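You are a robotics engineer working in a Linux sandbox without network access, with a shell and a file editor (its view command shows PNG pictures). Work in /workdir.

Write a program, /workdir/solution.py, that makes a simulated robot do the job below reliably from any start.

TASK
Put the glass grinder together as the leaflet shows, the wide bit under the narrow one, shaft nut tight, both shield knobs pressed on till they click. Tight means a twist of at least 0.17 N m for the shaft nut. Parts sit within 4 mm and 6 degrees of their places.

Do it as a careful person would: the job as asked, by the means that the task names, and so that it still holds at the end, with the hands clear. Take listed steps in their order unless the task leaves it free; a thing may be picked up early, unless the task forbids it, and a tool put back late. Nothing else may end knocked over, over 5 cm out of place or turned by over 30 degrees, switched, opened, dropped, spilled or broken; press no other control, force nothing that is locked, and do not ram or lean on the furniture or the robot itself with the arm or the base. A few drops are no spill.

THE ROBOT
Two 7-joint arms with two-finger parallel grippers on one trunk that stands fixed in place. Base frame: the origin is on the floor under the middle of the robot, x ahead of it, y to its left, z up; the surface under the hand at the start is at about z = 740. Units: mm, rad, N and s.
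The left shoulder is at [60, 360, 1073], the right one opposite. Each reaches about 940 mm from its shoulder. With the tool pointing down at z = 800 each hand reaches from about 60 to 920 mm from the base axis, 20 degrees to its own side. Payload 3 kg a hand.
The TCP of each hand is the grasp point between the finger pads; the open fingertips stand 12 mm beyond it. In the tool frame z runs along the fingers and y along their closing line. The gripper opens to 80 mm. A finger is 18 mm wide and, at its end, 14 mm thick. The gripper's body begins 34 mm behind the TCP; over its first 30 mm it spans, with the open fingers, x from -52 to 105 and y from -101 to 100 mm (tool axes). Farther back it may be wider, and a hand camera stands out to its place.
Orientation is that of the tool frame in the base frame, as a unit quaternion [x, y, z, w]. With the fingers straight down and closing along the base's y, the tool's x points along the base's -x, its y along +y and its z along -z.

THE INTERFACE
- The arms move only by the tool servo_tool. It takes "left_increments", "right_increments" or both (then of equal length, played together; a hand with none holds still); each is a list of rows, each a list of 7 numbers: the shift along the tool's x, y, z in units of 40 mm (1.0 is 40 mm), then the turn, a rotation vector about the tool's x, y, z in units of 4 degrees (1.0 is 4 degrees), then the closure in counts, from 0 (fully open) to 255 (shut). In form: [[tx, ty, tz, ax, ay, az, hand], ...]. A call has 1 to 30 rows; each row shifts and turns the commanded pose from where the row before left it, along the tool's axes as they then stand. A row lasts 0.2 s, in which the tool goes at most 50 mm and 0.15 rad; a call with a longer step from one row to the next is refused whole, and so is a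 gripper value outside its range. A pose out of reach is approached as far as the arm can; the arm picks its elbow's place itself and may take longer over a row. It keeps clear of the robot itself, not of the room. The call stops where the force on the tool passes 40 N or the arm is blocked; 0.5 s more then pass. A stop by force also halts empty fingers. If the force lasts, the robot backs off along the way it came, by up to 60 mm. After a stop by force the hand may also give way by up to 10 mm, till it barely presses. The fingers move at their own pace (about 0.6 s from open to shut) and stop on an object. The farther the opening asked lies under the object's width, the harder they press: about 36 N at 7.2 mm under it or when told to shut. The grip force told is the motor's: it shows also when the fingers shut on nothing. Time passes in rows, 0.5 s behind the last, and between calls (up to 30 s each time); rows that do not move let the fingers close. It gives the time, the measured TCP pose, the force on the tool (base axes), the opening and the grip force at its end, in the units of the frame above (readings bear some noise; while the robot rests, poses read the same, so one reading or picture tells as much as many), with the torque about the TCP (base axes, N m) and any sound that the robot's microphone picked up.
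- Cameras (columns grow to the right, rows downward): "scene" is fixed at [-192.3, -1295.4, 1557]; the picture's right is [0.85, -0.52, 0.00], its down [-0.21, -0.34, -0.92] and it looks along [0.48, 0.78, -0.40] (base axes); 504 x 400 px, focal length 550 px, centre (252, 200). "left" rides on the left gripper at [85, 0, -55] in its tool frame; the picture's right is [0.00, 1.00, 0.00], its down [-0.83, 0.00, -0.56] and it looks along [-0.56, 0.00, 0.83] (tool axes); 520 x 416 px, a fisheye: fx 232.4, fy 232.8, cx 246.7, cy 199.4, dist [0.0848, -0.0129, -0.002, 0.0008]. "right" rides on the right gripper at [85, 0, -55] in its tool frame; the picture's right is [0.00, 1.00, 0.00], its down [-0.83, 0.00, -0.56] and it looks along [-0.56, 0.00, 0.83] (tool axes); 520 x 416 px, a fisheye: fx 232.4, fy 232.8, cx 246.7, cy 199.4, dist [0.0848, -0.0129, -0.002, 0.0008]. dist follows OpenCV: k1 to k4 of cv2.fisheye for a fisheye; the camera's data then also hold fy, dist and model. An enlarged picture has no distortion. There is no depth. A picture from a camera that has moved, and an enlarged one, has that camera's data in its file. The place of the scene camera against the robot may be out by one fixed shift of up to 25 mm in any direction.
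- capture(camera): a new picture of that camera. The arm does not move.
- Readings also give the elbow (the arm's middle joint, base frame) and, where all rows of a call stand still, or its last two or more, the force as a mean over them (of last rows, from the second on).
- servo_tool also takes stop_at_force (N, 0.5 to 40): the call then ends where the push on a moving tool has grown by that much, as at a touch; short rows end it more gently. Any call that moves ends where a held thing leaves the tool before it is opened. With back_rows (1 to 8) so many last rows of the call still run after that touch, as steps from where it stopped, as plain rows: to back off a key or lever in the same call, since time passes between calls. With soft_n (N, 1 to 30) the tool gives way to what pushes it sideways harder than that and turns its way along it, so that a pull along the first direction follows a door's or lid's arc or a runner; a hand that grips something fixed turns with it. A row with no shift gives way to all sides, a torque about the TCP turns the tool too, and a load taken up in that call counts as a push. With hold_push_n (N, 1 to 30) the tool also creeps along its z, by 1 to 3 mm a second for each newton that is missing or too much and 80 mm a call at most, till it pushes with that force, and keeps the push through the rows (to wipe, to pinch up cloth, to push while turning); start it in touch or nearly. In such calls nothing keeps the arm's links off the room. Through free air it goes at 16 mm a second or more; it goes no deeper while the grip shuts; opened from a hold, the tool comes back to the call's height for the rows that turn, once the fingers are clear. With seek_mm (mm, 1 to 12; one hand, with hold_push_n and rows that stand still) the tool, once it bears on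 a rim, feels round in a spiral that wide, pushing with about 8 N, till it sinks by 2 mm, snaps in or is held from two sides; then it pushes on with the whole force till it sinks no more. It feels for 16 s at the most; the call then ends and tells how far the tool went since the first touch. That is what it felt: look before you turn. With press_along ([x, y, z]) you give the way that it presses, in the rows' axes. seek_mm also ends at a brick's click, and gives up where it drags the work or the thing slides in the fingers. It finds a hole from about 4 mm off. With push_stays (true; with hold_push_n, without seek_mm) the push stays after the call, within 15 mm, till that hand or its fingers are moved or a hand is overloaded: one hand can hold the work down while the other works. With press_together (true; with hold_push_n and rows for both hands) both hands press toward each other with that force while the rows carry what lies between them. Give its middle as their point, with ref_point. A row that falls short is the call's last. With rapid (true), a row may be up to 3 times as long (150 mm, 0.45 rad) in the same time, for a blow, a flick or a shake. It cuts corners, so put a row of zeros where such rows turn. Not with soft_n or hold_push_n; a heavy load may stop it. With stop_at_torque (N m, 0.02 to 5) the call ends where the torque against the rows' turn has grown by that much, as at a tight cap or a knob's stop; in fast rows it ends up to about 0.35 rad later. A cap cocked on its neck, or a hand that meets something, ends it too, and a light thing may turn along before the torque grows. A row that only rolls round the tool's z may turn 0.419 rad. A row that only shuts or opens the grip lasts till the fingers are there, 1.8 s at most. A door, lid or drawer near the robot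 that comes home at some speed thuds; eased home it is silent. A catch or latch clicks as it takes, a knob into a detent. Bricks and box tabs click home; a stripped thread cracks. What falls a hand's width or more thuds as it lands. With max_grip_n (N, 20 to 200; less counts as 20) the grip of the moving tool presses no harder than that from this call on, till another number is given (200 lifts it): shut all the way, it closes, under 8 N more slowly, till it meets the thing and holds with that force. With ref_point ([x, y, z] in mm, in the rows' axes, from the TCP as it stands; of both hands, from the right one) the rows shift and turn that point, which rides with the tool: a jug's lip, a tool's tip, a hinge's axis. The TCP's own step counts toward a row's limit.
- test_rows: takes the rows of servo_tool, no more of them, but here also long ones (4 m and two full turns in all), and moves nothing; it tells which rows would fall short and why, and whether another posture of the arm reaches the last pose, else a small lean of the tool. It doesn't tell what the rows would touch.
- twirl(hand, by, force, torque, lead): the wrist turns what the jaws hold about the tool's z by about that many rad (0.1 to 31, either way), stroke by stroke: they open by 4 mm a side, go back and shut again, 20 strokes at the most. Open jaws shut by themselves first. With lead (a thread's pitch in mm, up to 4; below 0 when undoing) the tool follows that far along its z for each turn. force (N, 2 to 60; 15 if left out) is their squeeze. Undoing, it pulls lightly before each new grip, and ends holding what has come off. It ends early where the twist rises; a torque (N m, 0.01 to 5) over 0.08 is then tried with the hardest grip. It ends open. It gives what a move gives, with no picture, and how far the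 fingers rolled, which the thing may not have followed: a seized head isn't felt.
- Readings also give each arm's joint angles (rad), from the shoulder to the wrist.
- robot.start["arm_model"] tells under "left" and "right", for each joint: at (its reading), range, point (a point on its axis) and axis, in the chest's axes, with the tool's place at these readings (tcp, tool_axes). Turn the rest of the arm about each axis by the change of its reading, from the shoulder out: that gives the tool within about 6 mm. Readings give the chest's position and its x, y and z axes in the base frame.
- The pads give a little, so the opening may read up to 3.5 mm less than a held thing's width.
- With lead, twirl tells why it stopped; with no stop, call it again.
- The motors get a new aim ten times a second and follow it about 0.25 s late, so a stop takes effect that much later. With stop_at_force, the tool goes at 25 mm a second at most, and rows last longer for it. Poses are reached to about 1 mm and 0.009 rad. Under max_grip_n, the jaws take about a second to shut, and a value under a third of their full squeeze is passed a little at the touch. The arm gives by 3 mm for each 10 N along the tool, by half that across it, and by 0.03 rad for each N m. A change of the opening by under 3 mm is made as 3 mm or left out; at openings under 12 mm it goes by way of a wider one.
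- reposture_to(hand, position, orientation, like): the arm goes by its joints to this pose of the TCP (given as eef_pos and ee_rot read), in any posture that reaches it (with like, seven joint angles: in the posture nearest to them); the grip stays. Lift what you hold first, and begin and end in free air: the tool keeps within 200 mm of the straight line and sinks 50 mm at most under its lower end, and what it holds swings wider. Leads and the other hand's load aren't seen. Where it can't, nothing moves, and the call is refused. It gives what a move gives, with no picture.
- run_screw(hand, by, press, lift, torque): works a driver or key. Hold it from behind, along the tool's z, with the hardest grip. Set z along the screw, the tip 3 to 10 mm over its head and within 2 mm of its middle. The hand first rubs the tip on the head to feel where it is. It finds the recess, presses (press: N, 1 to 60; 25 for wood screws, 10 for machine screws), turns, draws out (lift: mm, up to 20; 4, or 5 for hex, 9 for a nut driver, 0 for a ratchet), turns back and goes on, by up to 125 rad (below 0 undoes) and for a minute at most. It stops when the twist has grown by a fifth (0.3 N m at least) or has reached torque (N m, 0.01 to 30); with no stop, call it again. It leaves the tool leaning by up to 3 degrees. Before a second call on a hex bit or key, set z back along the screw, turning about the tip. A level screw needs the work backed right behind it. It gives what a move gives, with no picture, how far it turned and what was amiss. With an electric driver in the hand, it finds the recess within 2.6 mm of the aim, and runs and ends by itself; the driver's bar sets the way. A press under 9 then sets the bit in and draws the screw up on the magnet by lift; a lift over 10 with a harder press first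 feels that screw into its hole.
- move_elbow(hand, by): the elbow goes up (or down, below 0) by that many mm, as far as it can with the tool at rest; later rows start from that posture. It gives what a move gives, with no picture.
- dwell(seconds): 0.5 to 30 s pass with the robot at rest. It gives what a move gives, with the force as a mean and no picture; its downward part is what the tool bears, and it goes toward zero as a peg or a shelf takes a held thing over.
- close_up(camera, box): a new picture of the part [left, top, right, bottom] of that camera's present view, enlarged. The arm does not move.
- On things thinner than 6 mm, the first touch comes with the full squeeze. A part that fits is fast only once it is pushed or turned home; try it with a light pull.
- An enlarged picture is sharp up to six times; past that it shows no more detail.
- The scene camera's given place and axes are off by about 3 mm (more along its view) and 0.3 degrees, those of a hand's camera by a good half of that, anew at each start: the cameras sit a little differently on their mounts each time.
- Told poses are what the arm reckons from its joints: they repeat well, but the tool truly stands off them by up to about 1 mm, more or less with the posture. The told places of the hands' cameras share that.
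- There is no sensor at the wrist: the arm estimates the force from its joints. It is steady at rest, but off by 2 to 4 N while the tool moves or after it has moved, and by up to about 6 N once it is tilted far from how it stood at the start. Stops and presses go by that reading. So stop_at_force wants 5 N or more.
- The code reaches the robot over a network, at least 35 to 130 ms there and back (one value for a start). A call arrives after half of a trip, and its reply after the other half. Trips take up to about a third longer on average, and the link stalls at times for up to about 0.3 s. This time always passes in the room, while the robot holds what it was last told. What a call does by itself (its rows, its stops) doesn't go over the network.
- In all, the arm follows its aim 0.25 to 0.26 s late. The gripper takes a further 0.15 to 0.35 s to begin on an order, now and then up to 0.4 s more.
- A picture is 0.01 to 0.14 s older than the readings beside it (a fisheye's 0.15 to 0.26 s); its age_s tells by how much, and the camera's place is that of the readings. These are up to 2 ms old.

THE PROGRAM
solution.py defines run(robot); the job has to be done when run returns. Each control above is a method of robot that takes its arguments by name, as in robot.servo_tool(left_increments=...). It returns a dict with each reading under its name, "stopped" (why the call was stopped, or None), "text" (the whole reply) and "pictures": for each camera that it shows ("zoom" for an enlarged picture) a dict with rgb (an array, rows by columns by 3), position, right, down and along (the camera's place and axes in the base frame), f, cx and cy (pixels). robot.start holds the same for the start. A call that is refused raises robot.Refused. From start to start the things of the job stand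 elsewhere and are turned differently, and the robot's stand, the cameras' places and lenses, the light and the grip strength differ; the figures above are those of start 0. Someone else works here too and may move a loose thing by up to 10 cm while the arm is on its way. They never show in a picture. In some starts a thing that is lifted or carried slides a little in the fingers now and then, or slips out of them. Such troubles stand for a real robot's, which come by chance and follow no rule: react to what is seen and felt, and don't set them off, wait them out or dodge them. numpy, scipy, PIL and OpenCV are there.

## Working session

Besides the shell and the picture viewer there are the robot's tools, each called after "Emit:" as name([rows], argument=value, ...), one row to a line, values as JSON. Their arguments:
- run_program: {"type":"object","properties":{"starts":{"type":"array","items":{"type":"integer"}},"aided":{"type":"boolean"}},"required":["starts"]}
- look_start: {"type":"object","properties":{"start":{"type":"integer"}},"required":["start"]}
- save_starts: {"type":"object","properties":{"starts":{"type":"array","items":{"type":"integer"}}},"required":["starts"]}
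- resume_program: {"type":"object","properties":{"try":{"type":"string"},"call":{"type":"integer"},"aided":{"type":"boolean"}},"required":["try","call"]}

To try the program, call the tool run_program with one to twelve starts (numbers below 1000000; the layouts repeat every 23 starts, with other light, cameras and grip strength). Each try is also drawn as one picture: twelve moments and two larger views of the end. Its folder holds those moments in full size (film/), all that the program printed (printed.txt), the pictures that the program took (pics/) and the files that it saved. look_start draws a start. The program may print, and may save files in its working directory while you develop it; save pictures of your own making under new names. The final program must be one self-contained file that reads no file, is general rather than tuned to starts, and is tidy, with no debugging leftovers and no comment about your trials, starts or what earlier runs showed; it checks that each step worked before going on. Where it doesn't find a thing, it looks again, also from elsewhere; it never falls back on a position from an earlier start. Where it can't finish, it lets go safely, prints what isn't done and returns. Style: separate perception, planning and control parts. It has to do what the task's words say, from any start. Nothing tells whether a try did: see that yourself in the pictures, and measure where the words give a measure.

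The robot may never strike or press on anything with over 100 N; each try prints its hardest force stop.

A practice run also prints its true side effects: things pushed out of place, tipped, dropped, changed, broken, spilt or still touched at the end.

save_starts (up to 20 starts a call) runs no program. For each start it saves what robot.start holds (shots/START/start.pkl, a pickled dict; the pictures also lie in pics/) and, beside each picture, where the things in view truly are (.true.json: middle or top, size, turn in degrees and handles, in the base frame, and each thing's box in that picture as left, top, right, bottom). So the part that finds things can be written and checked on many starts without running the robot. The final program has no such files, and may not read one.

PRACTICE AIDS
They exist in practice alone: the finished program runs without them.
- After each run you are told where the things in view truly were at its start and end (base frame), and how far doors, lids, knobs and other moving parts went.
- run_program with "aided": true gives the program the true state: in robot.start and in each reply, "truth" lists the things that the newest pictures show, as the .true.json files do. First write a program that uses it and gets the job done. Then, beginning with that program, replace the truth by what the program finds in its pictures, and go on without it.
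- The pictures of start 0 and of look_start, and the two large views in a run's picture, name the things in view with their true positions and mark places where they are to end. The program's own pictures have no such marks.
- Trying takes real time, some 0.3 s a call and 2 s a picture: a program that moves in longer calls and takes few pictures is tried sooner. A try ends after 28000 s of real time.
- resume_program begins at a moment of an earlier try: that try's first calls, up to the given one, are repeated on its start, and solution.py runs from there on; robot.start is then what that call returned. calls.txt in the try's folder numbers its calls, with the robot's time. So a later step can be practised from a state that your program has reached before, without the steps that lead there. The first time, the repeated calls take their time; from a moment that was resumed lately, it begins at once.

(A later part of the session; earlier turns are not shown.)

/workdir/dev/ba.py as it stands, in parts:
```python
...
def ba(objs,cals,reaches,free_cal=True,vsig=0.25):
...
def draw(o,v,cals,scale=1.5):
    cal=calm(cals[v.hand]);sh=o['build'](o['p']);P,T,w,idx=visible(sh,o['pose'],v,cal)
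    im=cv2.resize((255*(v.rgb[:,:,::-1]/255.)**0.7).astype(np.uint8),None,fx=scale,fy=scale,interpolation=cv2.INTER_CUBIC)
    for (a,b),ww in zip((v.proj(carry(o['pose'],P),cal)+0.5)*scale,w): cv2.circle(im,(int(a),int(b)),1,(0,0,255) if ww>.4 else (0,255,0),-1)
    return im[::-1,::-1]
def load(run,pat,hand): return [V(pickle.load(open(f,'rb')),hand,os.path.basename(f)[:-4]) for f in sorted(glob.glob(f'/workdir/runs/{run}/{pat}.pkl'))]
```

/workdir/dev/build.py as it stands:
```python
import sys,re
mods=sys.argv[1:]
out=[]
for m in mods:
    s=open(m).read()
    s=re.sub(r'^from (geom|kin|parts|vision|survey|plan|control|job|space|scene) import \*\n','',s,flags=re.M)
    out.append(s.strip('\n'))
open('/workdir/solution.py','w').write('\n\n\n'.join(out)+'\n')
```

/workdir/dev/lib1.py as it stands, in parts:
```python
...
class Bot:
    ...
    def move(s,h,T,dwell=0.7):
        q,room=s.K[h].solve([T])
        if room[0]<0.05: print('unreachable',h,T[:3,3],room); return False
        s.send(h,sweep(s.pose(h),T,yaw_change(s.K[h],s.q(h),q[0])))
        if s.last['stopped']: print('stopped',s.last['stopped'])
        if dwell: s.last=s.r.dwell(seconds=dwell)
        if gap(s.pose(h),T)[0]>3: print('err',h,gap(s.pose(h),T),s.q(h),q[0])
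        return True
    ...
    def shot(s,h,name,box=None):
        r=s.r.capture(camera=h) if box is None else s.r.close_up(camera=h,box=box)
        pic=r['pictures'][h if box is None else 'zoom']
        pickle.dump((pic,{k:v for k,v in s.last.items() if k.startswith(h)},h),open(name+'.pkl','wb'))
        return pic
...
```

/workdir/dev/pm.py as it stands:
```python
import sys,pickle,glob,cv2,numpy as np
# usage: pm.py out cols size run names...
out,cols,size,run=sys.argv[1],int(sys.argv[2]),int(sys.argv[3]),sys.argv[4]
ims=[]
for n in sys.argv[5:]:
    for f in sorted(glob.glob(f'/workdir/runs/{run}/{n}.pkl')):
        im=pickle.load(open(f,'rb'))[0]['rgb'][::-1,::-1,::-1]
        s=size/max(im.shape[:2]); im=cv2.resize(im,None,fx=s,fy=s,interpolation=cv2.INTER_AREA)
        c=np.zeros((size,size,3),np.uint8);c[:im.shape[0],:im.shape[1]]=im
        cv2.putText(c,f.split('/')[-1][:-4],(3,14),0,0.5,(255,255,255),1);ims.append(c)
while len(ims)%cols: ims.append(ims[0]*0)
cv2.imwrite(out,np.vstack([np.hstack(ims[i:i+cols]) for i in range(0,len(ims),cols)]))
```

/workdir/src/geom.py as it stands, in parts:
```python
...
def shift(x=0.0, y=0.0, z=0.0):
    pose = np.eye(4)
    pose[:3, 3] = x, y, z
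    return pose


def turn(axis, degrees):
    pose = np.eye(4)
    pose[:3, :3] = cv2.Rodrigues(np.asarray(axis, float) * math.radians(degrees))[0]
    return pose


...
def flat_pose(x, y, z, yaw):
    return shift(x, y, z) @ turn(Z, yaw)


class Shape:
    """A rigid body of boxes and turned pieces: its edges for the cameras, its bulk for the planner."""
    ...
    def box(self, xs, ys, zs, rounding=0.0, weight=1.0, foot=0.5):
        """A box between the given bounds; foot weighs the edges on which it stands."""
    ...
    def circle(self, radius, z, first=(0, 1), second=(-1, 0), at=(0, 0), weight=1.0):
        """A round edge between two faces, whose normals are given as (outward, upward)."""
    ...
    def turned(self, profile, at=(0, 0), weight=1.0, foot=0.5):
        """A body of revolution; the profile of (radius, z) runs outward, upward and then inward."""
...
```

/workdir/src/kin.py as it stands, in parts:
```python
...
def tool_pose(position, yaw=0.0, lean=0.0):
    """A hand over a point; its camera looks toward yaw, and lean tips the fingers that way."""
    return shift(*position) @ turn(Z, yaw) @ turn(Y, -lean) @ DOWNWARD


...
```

View /tmp/m.png

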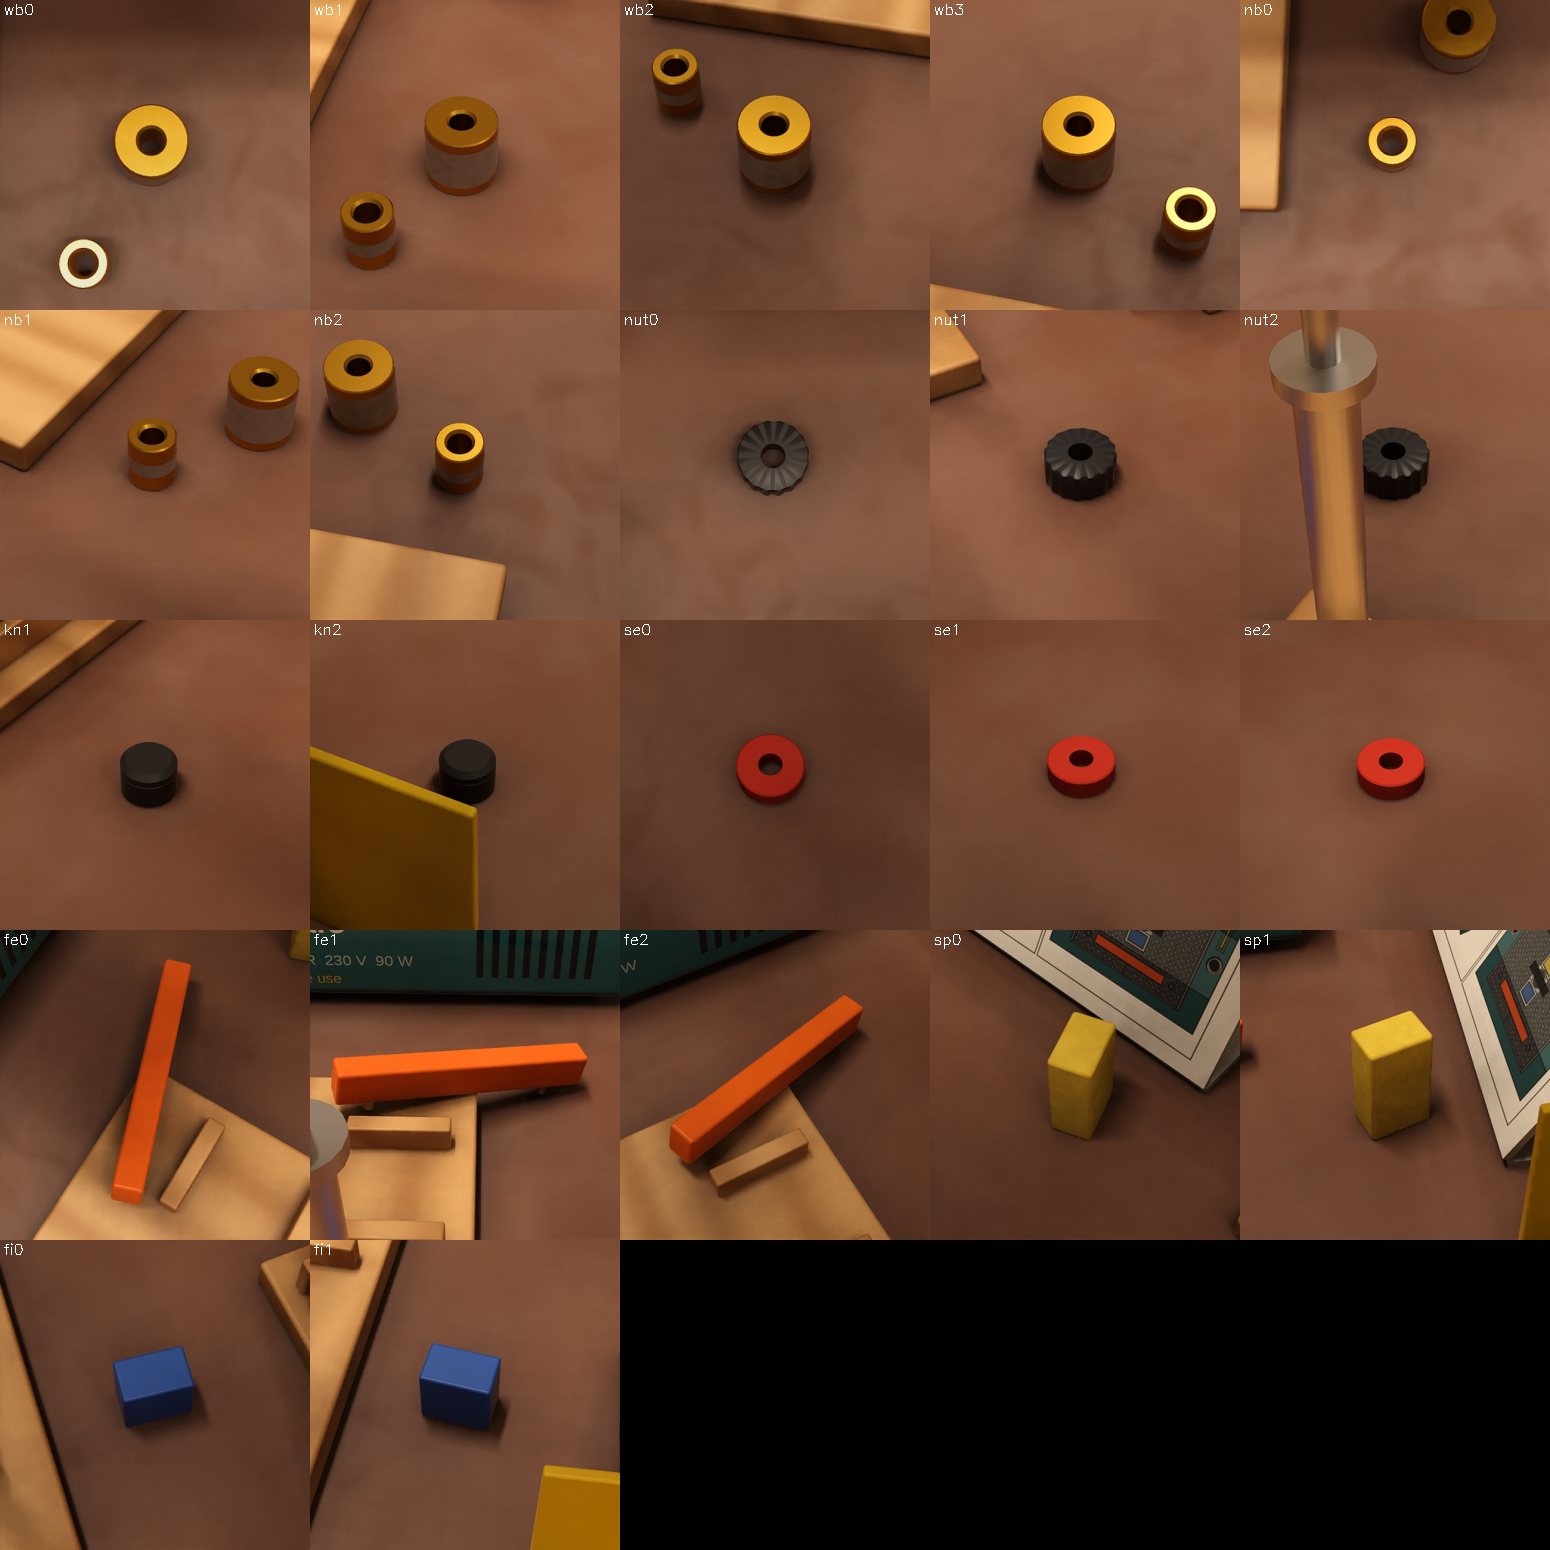

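```bash
cd /workdir; python3 dev/pm.py /tmp/m.png 4 390 009_start0 'B0' 'B2' 'B1_0' 'B2_1' 'K0' 'K1' 'K2_0' 'K3_0' 'Fr80_0' 'Fr16_0' 'g0' 'g1' 'g2' 'g0_0' 'g1_0' 'L0'
```

```text
(no output)
```

View /tmp/m.png

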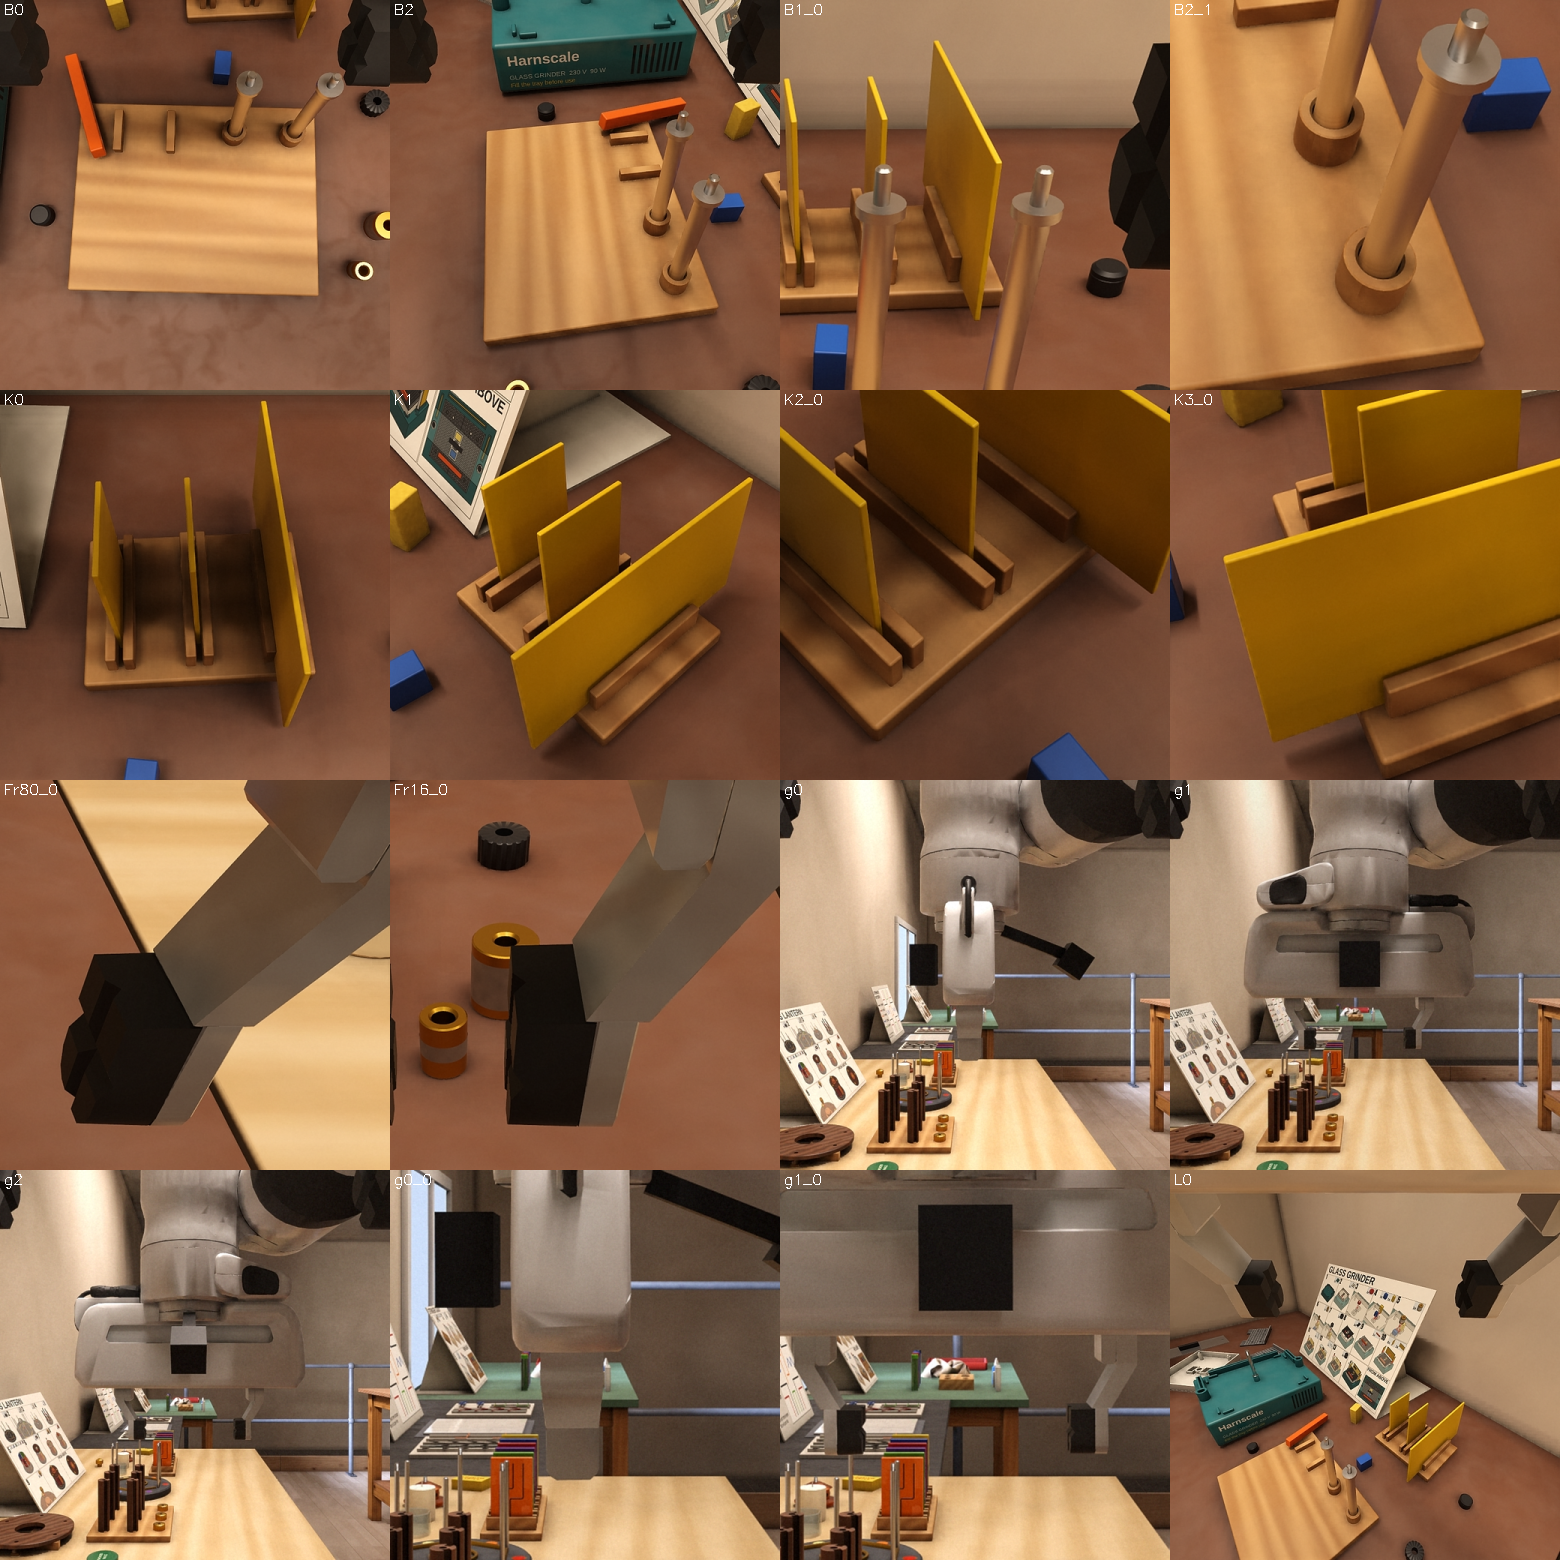

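```bash
cd /workdir/dev; cat >> pmodels.py <<'E'
def bit(p):
    s=Shape(1.2)
    r,h,i,c,e=p['r'],p['h'],p['i'],p['c'],p['e']
    s.turned([(i,0),(r,0),(r,h-e),(r-e,h),(i+c,h),(i,h-c),(i,0)],foot=0.5)
    if 'b0' in p:
        s.circle(r+.0,p['b0'],(1,0.01),(1,-0.01));s.circle(r,p['b1'],(1,0.01),(1,-0.01))
    return s
def knob(p):
    s=Shape(1.2)
    r,h=p['r'],p['h']
    return s.turned([(0,0),(r,0),(r,h-p['e']),(p['t'],h),(0,h)])
def block(p):
    return Shape(1.5).box((-p['x'],p['x']),(-p['y'],p['y']),(0,p['h']),p['r'])
def fence(p):
    s=Shape(1.5).box((-p['x'],p['x']),(-p['y'],p['y']),(p['z0'],p['h']),p['r'],foot=1)
    for a in S: s.turned([(0,0),(p['pr'],0),(p['pr'],p['z0']),(0,p['z0'])],(a*p['px'],0))
    return s
def post(p):
    return Shape(1.2).turned([(0,14),(p['r'],14),(p['r'],p['z0']),(p['fr'],p['z0']),(p['fr'],p['z1']),(p['pr'],p['z1']),(p['pr'],p['z2']-p['c']),(p['pr']-p['c'],p['z2']),(0,p['z2'])],foot=0)
def board(p):
    s=Shape(3).box((p['x0'],p['x1']),(p['y0'],p['y1']),(0,p['t']),p['r'])
    for a in S:
        s.turned([(0,p['t']),(p['cr'],p['t']),(p['cr'],p['cz']),(p['ci'],p['cz']),(p['ci'],p['t'])],(0,a*p['cy']))
        s.box((p['rx0'],p['rx1']),(p['ry']+a*p['rd']-p['rw'],p['ry']+a*p['rd']+p['rw']),(p['t'],p['rz']),1)
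    return s
def rack(p):
    s=Shape(2).box((-p['x'],p['x']),(-p['y'],p['y']),(0,p['t']),p['r'])
    for k in (-1,0,1):
        for a in S: s.box((-p['l'],p['l']),(k*p['d']+a*p['g'],k*p['d']+a*p['go']),(p['t'],p['h']),1)
    return s
def leaflet(p):
    return Shape(5).box((-p['t'],0),(-p['y'],p['y']),(0,p['h']),0)
E
cat > fit2.py <<'E'
from ba import *
from pmodels import *
r='009_start0'
def named(f,n):
    g=lambda p:f(p); g.__name__=n; return g
def ob(n,f,p,pose,pats,z=740,sig=None):
    o=dict(build=named(f,n),p=p,free=[],pose=pose,views=sum([L(x) for x in pats.split()],[]))
    if z is not None: o['z']=z
    if sig: o['sig']=sig
    return o
cache={}
def L(x):
    return [cache.setdefault(v.name,v) for v in load(r,x,'right')]
RS=[9,9,.05,.0005,.0005,.0005];FR=[3,3,3,.1,.1,.1]
WB=ob('wide',bit,dict(r=12.5,h=25,i=4.2,c=1,e=.5,b0=3,b1=22),flat_pose(585,-269,740,0),'wb? nb1 nb2',sig=RS)
NB=ob('narrow',bit,dict(r=8.5,h=20,i=4.2,c=1,e=.5,b0=7,b1=13),flat_pose(544,-246,740,0),'wb? nb?',sig=RS)
SE=ob('seal',bit,dict(r=12,h=7.5,i=4.2,c=.1,e=.8),flat_pose(400,170,740,0),'se?',sig=RS)
NU=ob('nut',bit,dict(r=12.3,h=12,i=4.2,c=.1,e=.8),flat_pose(710,-273,740,0),'nut0 nut1',sig=RS)
KN=ob('knob',knob,dict(r=10,h=14,e=2.5,t=7.5),flat_pose(828,-279,740,0),'kn?',sig=RS)
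FI=ob('filler',block,dict(x=12.5,y=8,h=24,r=1),flat_pose(744,-119,740,79),'fi?')
SP=ob('sponge',block,dict(x=12,y=8,h=42,r=1.5),flat_pose(805,-13,740,-162),'sp?')
BO=ob('board',board,dict(x0=-146,x1=30,y0=-49,y1=179,t=14,r=1.5,cr=11.3,ci=8,cz=30,cy=27.5,rx0=-20,rx1=20,ry=107,rd=25,rw=4,rz=26),flat_pose(672.5,-156.5,740,-1),'B? B?_1 B?_2')
P1=ob('post',post,dict(r=6,z0=126,z1=130,fr=9,pr=3,z2=142,c=.8),flat_pose(672,-184,740,0),'B?_0 B?_1',sig=[3,3,.01,.02,.02,.0001])
P2=ob('post',post,dict(r=6,z0=126,z1=130,fr=9,pr=3,z2=142,c=.8),flat_pose(673,-129,740,0),'B?_0 B?_1',sig=[3,3,.01,.02,.02,.0001])
RA=ob('rack',rack,dict(x=48.5,y=65.5,t=12,r=1.5,l=40,d=45,g=2,go=8,h=26),flat_pose(853,-146,740,3),'K? K?_0')
GW=ob('gw',block,dict(x=80,y=1.5,h=85,r=.5),flat_pose(856,-191,752,3),'K? K?_0',z=None,sig=FR)
GN=ob('gn',block,dict(x=28,y=1.5,h=85,r=.5),flat_pose(850,-101,752,3),'K?',z=None,sig=FR)
FE=ob('fence',fence,dict(x=55,y=6,z0=8,h=24,r=1,pr=3,px=40),shift(700,13,759)@turn(Z,-161)@turn(Y,10)@shift(0,0,-12),'fe? B2_2 B0_2',z=None,sig=FR)
if __name__=='__main__':
  objs=[WB,NB,SE,FI,SP];cals={'right':np.array([0,0,0.,0,0,0])}
  ba(objs,cals,[5,4,3,3,2,2,1.5,1])
  rest=[NU,KN,BO,P1,P2,RA,GW,GN,FE]
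  ba(rest,cals,[6,6,5,4,3,3,2],free_cal=False)
  objs+=rest
  for o in objs: o['free']=[k for k in o['p'] if not (k=='r' and o in (FI,SP,BO,RA,GW,GN,FE)) and not(o is SE and k=='c') and not (o is NU and k=='c')]
  ba(rest,cals,[4,4,3,3,2,2],free_cal=False)
  ba(objs,cals,[2,2,1.5,1.5,1.5,1,1,1,1,.7,.7,.5,.5])
  for o in (P1,P2,GW,GN,FE): print(o['pose'][:3,2])
  g=lambda o,n:cv2.resize(draw(o,cache[n],cals,1),(520,520))
  cv2.imwrite('/tmp/l1.png',np.vstack([np.hstack([g(WB,'wb1'),g(KN,'kn1'),g(FE,'fe1')]),np.hstack([g(BO,'B2'),g(P1,'B1_0'),g(RA,'K2_0')]),np.hstack([g(BO,'B2_1'),g(NU,'nut1'),g(GW,'K1')])]))
E
time python3 fit2.py
```

```text
{'left': 0.0, 'right': np.float64(0.0056635023393139215)} median res px 0.49484401797044647 {'right': (array([-0.6 ,  0.59, -1.4 ]), array([ 0.39,  0.02, -0.  ]))}
wide [ 585.47 -268.63  740.02] -0.0 {}
narrow [ 544.64 -245.67  739.99] -0.0 {}
seal [400.1  170.44 740.01] -0.0 {}
filler [ 744.   -121.66  739.99] 59.36 {}
sponge [805.48 -12.57 740.  ] -161.6 {}
{'left': 0.0, 'right': np.float64(-0.002515370215297306)} median res px 0.7520925497684074 {'right': (array([-0.6 ,  0.59, -1.4 ]), array([ 0.39,  0.02, -0.  ]))}
nut [ 709.73 -273.32  740.03] -0.0 {}
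knob [ 826.98 -279.72  740.05] -0.0 {}
board [ 672.93 -158.24  740.22] -1.4 {}
post [ 672.46 -185.32  740.  ] 0.0 {}
post [ 673.81 -129.95  739.99] 0.0 {}
rack [ 852.64 -147.53  740.13] 3.68 {}
gw [ 856.22 -193.52  752.01] 3.29 {}
gn [ 851.85 -101.84  751.52] 3.35 {}
fence [704.61  15.21 747.62] -162.94 {}
{'left': 0.0, 'right': np.float64(-0.005241174591967276)} median res px 0.40062021093888184 {'right': (array([-0.6 ,  0.59, -1.4 ]), array([ 0.39,  0.02, -0.  ]))}
nut [ 709.86 -273.25  740.  ] -0.0 {'r': 12.47, 'h': 11.86, 'i': 4.3, 'e': 0.03}
knob [ 826.63 -279.68  740.01] 0.0 {'r': 9.96, 'h': 12.88, 'e': 0.13, 't': 10.06}
board [ 672.88 -157.77  739.99] -1.42 {'x0': -149.2, 'x1': 30.35, 'y0': -52.61, 'y1': 178.7, 't': 13.2, 'cr': 11.03, 'ci': 7.53, 'cz': 31.35, 'cy': 27.68, 'rx0': -20.07, 'rx1': 19.82, 'ry': 109.42, 'rd': 25.2, 'rw': 0.29, 'rz': 24.52}
post [ 672.39 -185.53  740.  ] 0.0 {'r': 6.02, 'z0': 129.73, 'z1': 129.79, 'fr': 8.97, 'pr': 2.95, 'z2': 141.81, 'c': 0.02}
post [ 673.81 -130.14  740.  ] 0.0 {'r': 5.98, 'z0': 129.64, 'z1': 129.78, 'fr': 8.98, 'pr': 2.94, 'z2': 141.86, 'c': 0.06}
rack [ 854.77 -147.4   740.08] 3.37 {'x': 49.1, 'y': 67.53, 't': 9.06, 'l': 42.71, 'd': 45.64, 'g': 1.85, 'go': 8.08, 'h': 24.9}
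gw [ 856.83 -193.6   750.87] 3.17 {'x': 80.65, 'y': 1.48, 'h': 84.86}
gn [ 852.2  -101.68  749.05] 3.39 {'x': 28.13, 'y': 1.5, 'h': 86.56}
fence [704.65  15.53 747.45] -162.93 {'x': 55.47, 'y': 6.08, 'z0': 7.31, 'h': 24.18, 'pr': 3.69, 'px': 40.55}
{'left': 0.0, 'right': np.float64(-0.0034195956146542104)} median res px 0.1824536192945559 {'right': (array([-0.86, -1.02,  2.05]), array([ 0.11,  0.06, -0.03]))}
wide [ 585.42 -268.61  740.  ] -0.0 {'r': 12.64, 'h': 24.73, 'i': 4.18, 'c': 1.02, 'e': 0.53, 'b0': 3.61, 'b1': 20.67}
narrow [ 544.63 -245.7   740.  ] -0.0 {'r': 8.44, 'h': 19.65, 'i': 4.21, 'c': 0.99, 'e': 0.5, 'b0': 6.47, 'b1': 12.57}
seal [400.14 170.38 740.  ] -0.0 {'r': 11.98, 'h': 6.73, 'i': 4.13, 'e': 0.02}
filler [ 744.42 -121.74  740.  ] 50.94 {'x': 11.64, 'y': 8.07, 'h': 24.47}
sponge [805.49 -12.66 740.  ] -161.76 {'x': 11.92, 'y': 7.95, 'h': 41.58}
nut [ 709.76 -273.3   740.  ] 0.0 {'r': 12.39, 'h': 11.83, 'i': 4.24, 'e': 0.26}
knob [ 826.6  -279.67  740.  ] 0.0 {'r': 9.87, 'h': 12.7, 'e': 0.09, 't': 9.94}
board [ 672.51 -156.68  739.99] -1.33 {'x0': -148.97, 'x1': 29.71, 'y0': -52.06, 'y1': 176.51, 't': 13.76, 'cr': 10.92, 'ci': 7.43, 'cz': 31.51, 'cy': 27.38, 'rx0': -19.92, 'rx1': 19.72, 'ry': 108.18, 'rd': 24.92, 'rw': 0.22, 'rz': 24.67}
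post [ 671.89 -184.09  740.  ] 0.0 {'r': 5.97, 'z0': 128.38, 'z1': 128.37, 'fr': 8.92, 'pr': 2.96, 'z2': 140.28, 'c': 0.01}
post [ 673.21 -129.33  740.  ] 0.0 {'r': 5.95, 'z0': 128.41, 'z1': 128.41, 'fr': 8.93, 'pr': 2.99, 'z2': 140.34, 'c': 0.01}
rack [ 855.2  -147.89  740.01] 3.22 {'x': 48.09, 'y': 66.56, 't': 11.29, 'l': 43.4, 'd': 44.84, 'g': 2.04, 'go': 7.87, 'h': 27.6}
gw [ 856.05 -192.7   752.13] 3.22 {'x': 79.22, 'y': 1.47, 'h': 84.11}
gn [ 851.17 -103.4   751.12] 3.4 {'x': 27.66, 'y': 1.43, 'h': 85.27}
fence [705.38  14.79 747.69] -162.87 {'x': 55.69, 'y': 5.96, 'z0': 6.54, 'h': 24.18, 'pr': 3.89, 'px': 39.29}
[-0.  0.  1.]
[-0. -0.  1.]
[-0.    0.04  1.  ]
[-0.01  0.04  1.  ]
[-0.14 -0.08  0.99]
real	0m12.285s
user	0m23.412s
sys	0m0.319s
```

View /tmp/l1.png

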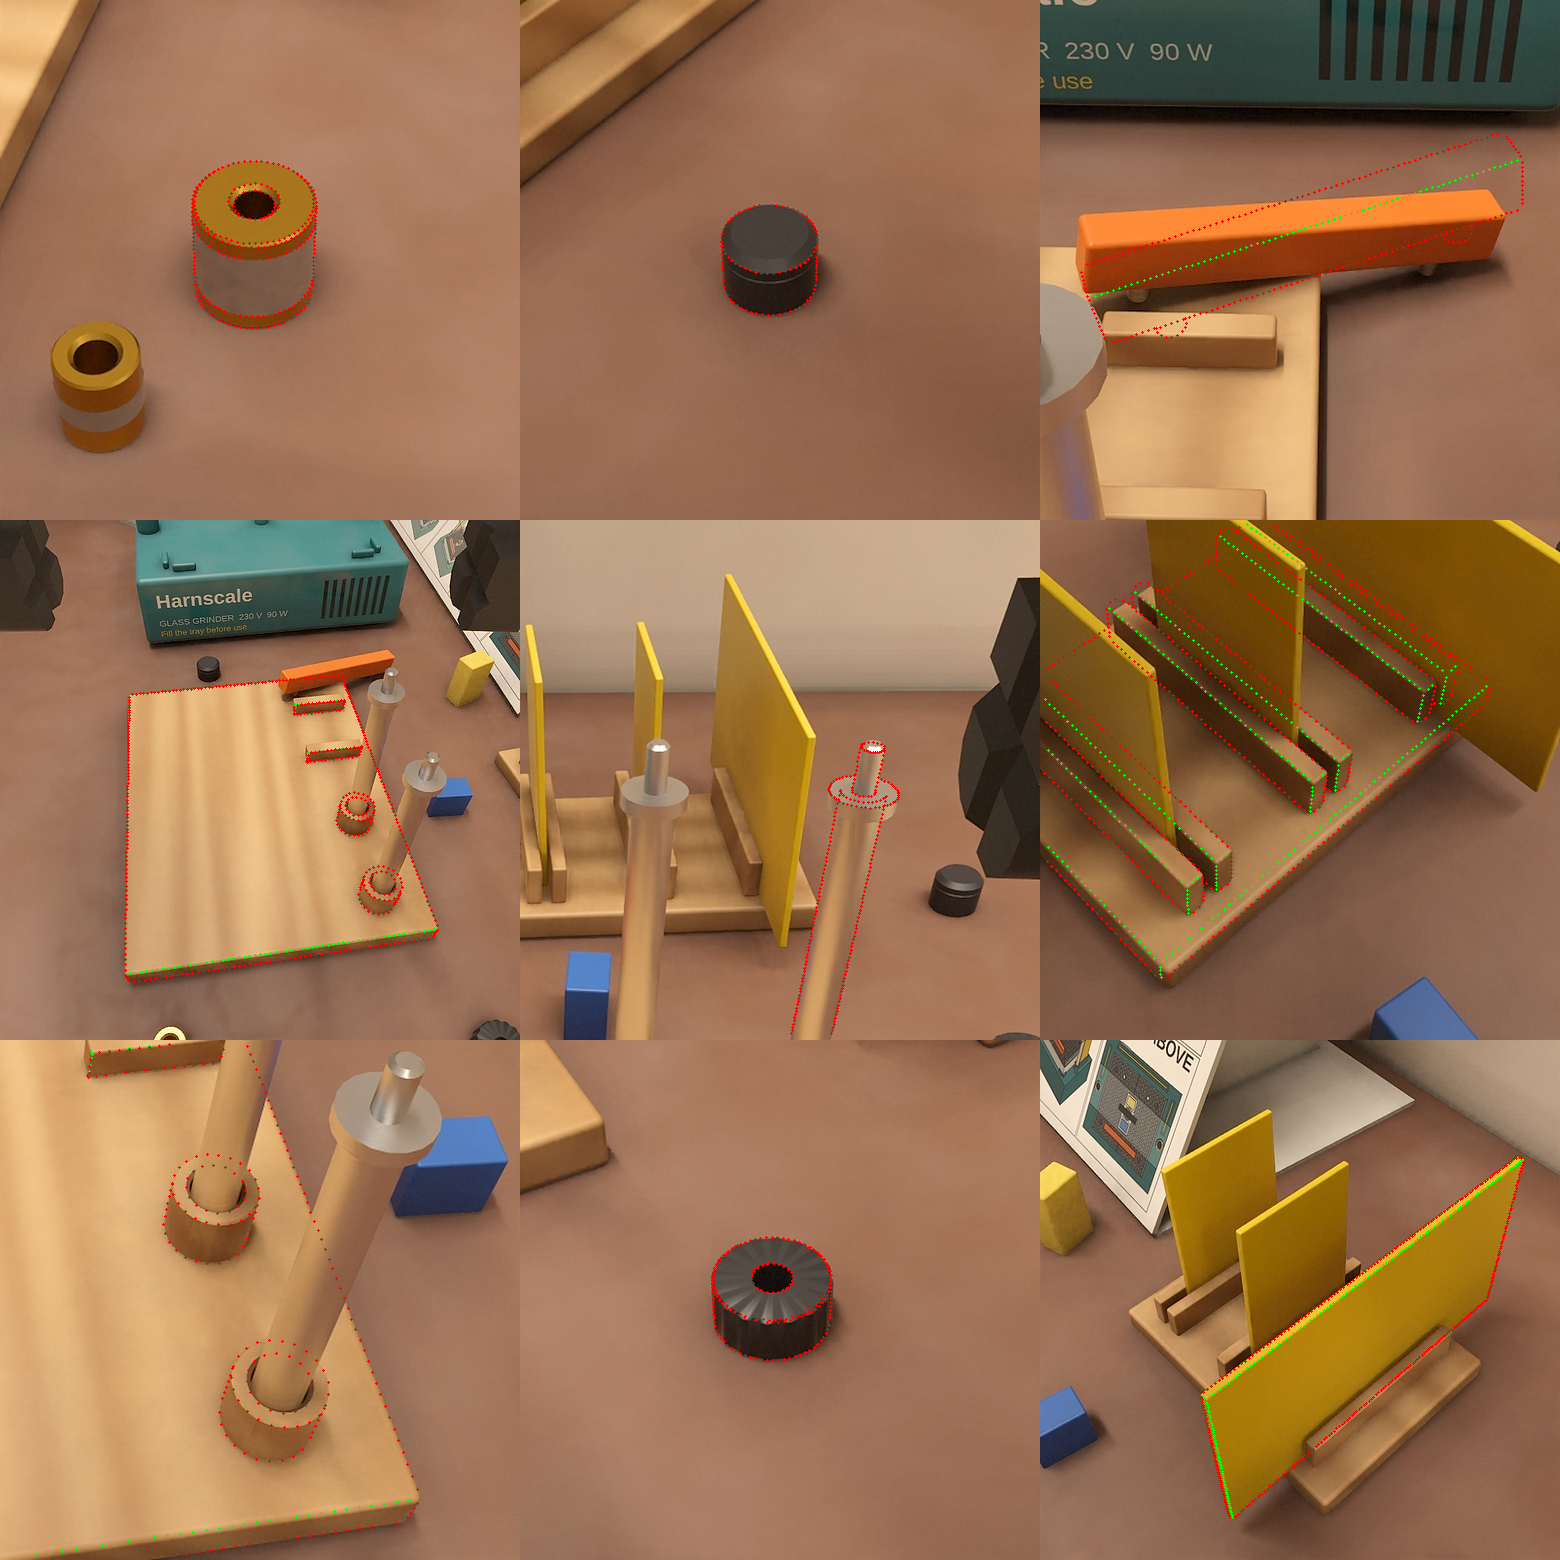

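```bash
cd /workdir/dev; cat > e2.py <<'E'
def run(robot):
    b=Bot(robot)
    pickle.dump({k:v for k,v in robot.start.items() if k!='pictures'},open('start.pkl','wb'))
    park={'left':tool_pose((380,480,1120)),'right':tool_pose((380,-480,1120))}
    k=0
    truth={}
    for h,o,st in (('right','left',[(380,-330),(380,-100),(540,-210),(540,20),(690,-100),(690,-330)]),('left','right',[(380,130),(380,380),(540,250),(690,130),(690,380),(560,540)])):
        b.move(o,park[o],dwell=0)
        for x,y in st:
            b.move(h,tool_pose((x+85,y,1085)),dwell=0.5)
            b.shot(h,'v%02d'%k,[115,5,379,269]); b.shot(h,'w%02d'%k); k+=1
    pickle.dump({c:{k:v for k,v in p.items() if k!='rgb'} for c,p in robot.start['pictures'].items()},open('cams.pkl','wb'))
E
python3 build.py ../src/geom.py ../src/kin.py lib1.py e2.py
```

```text
(no output)
```

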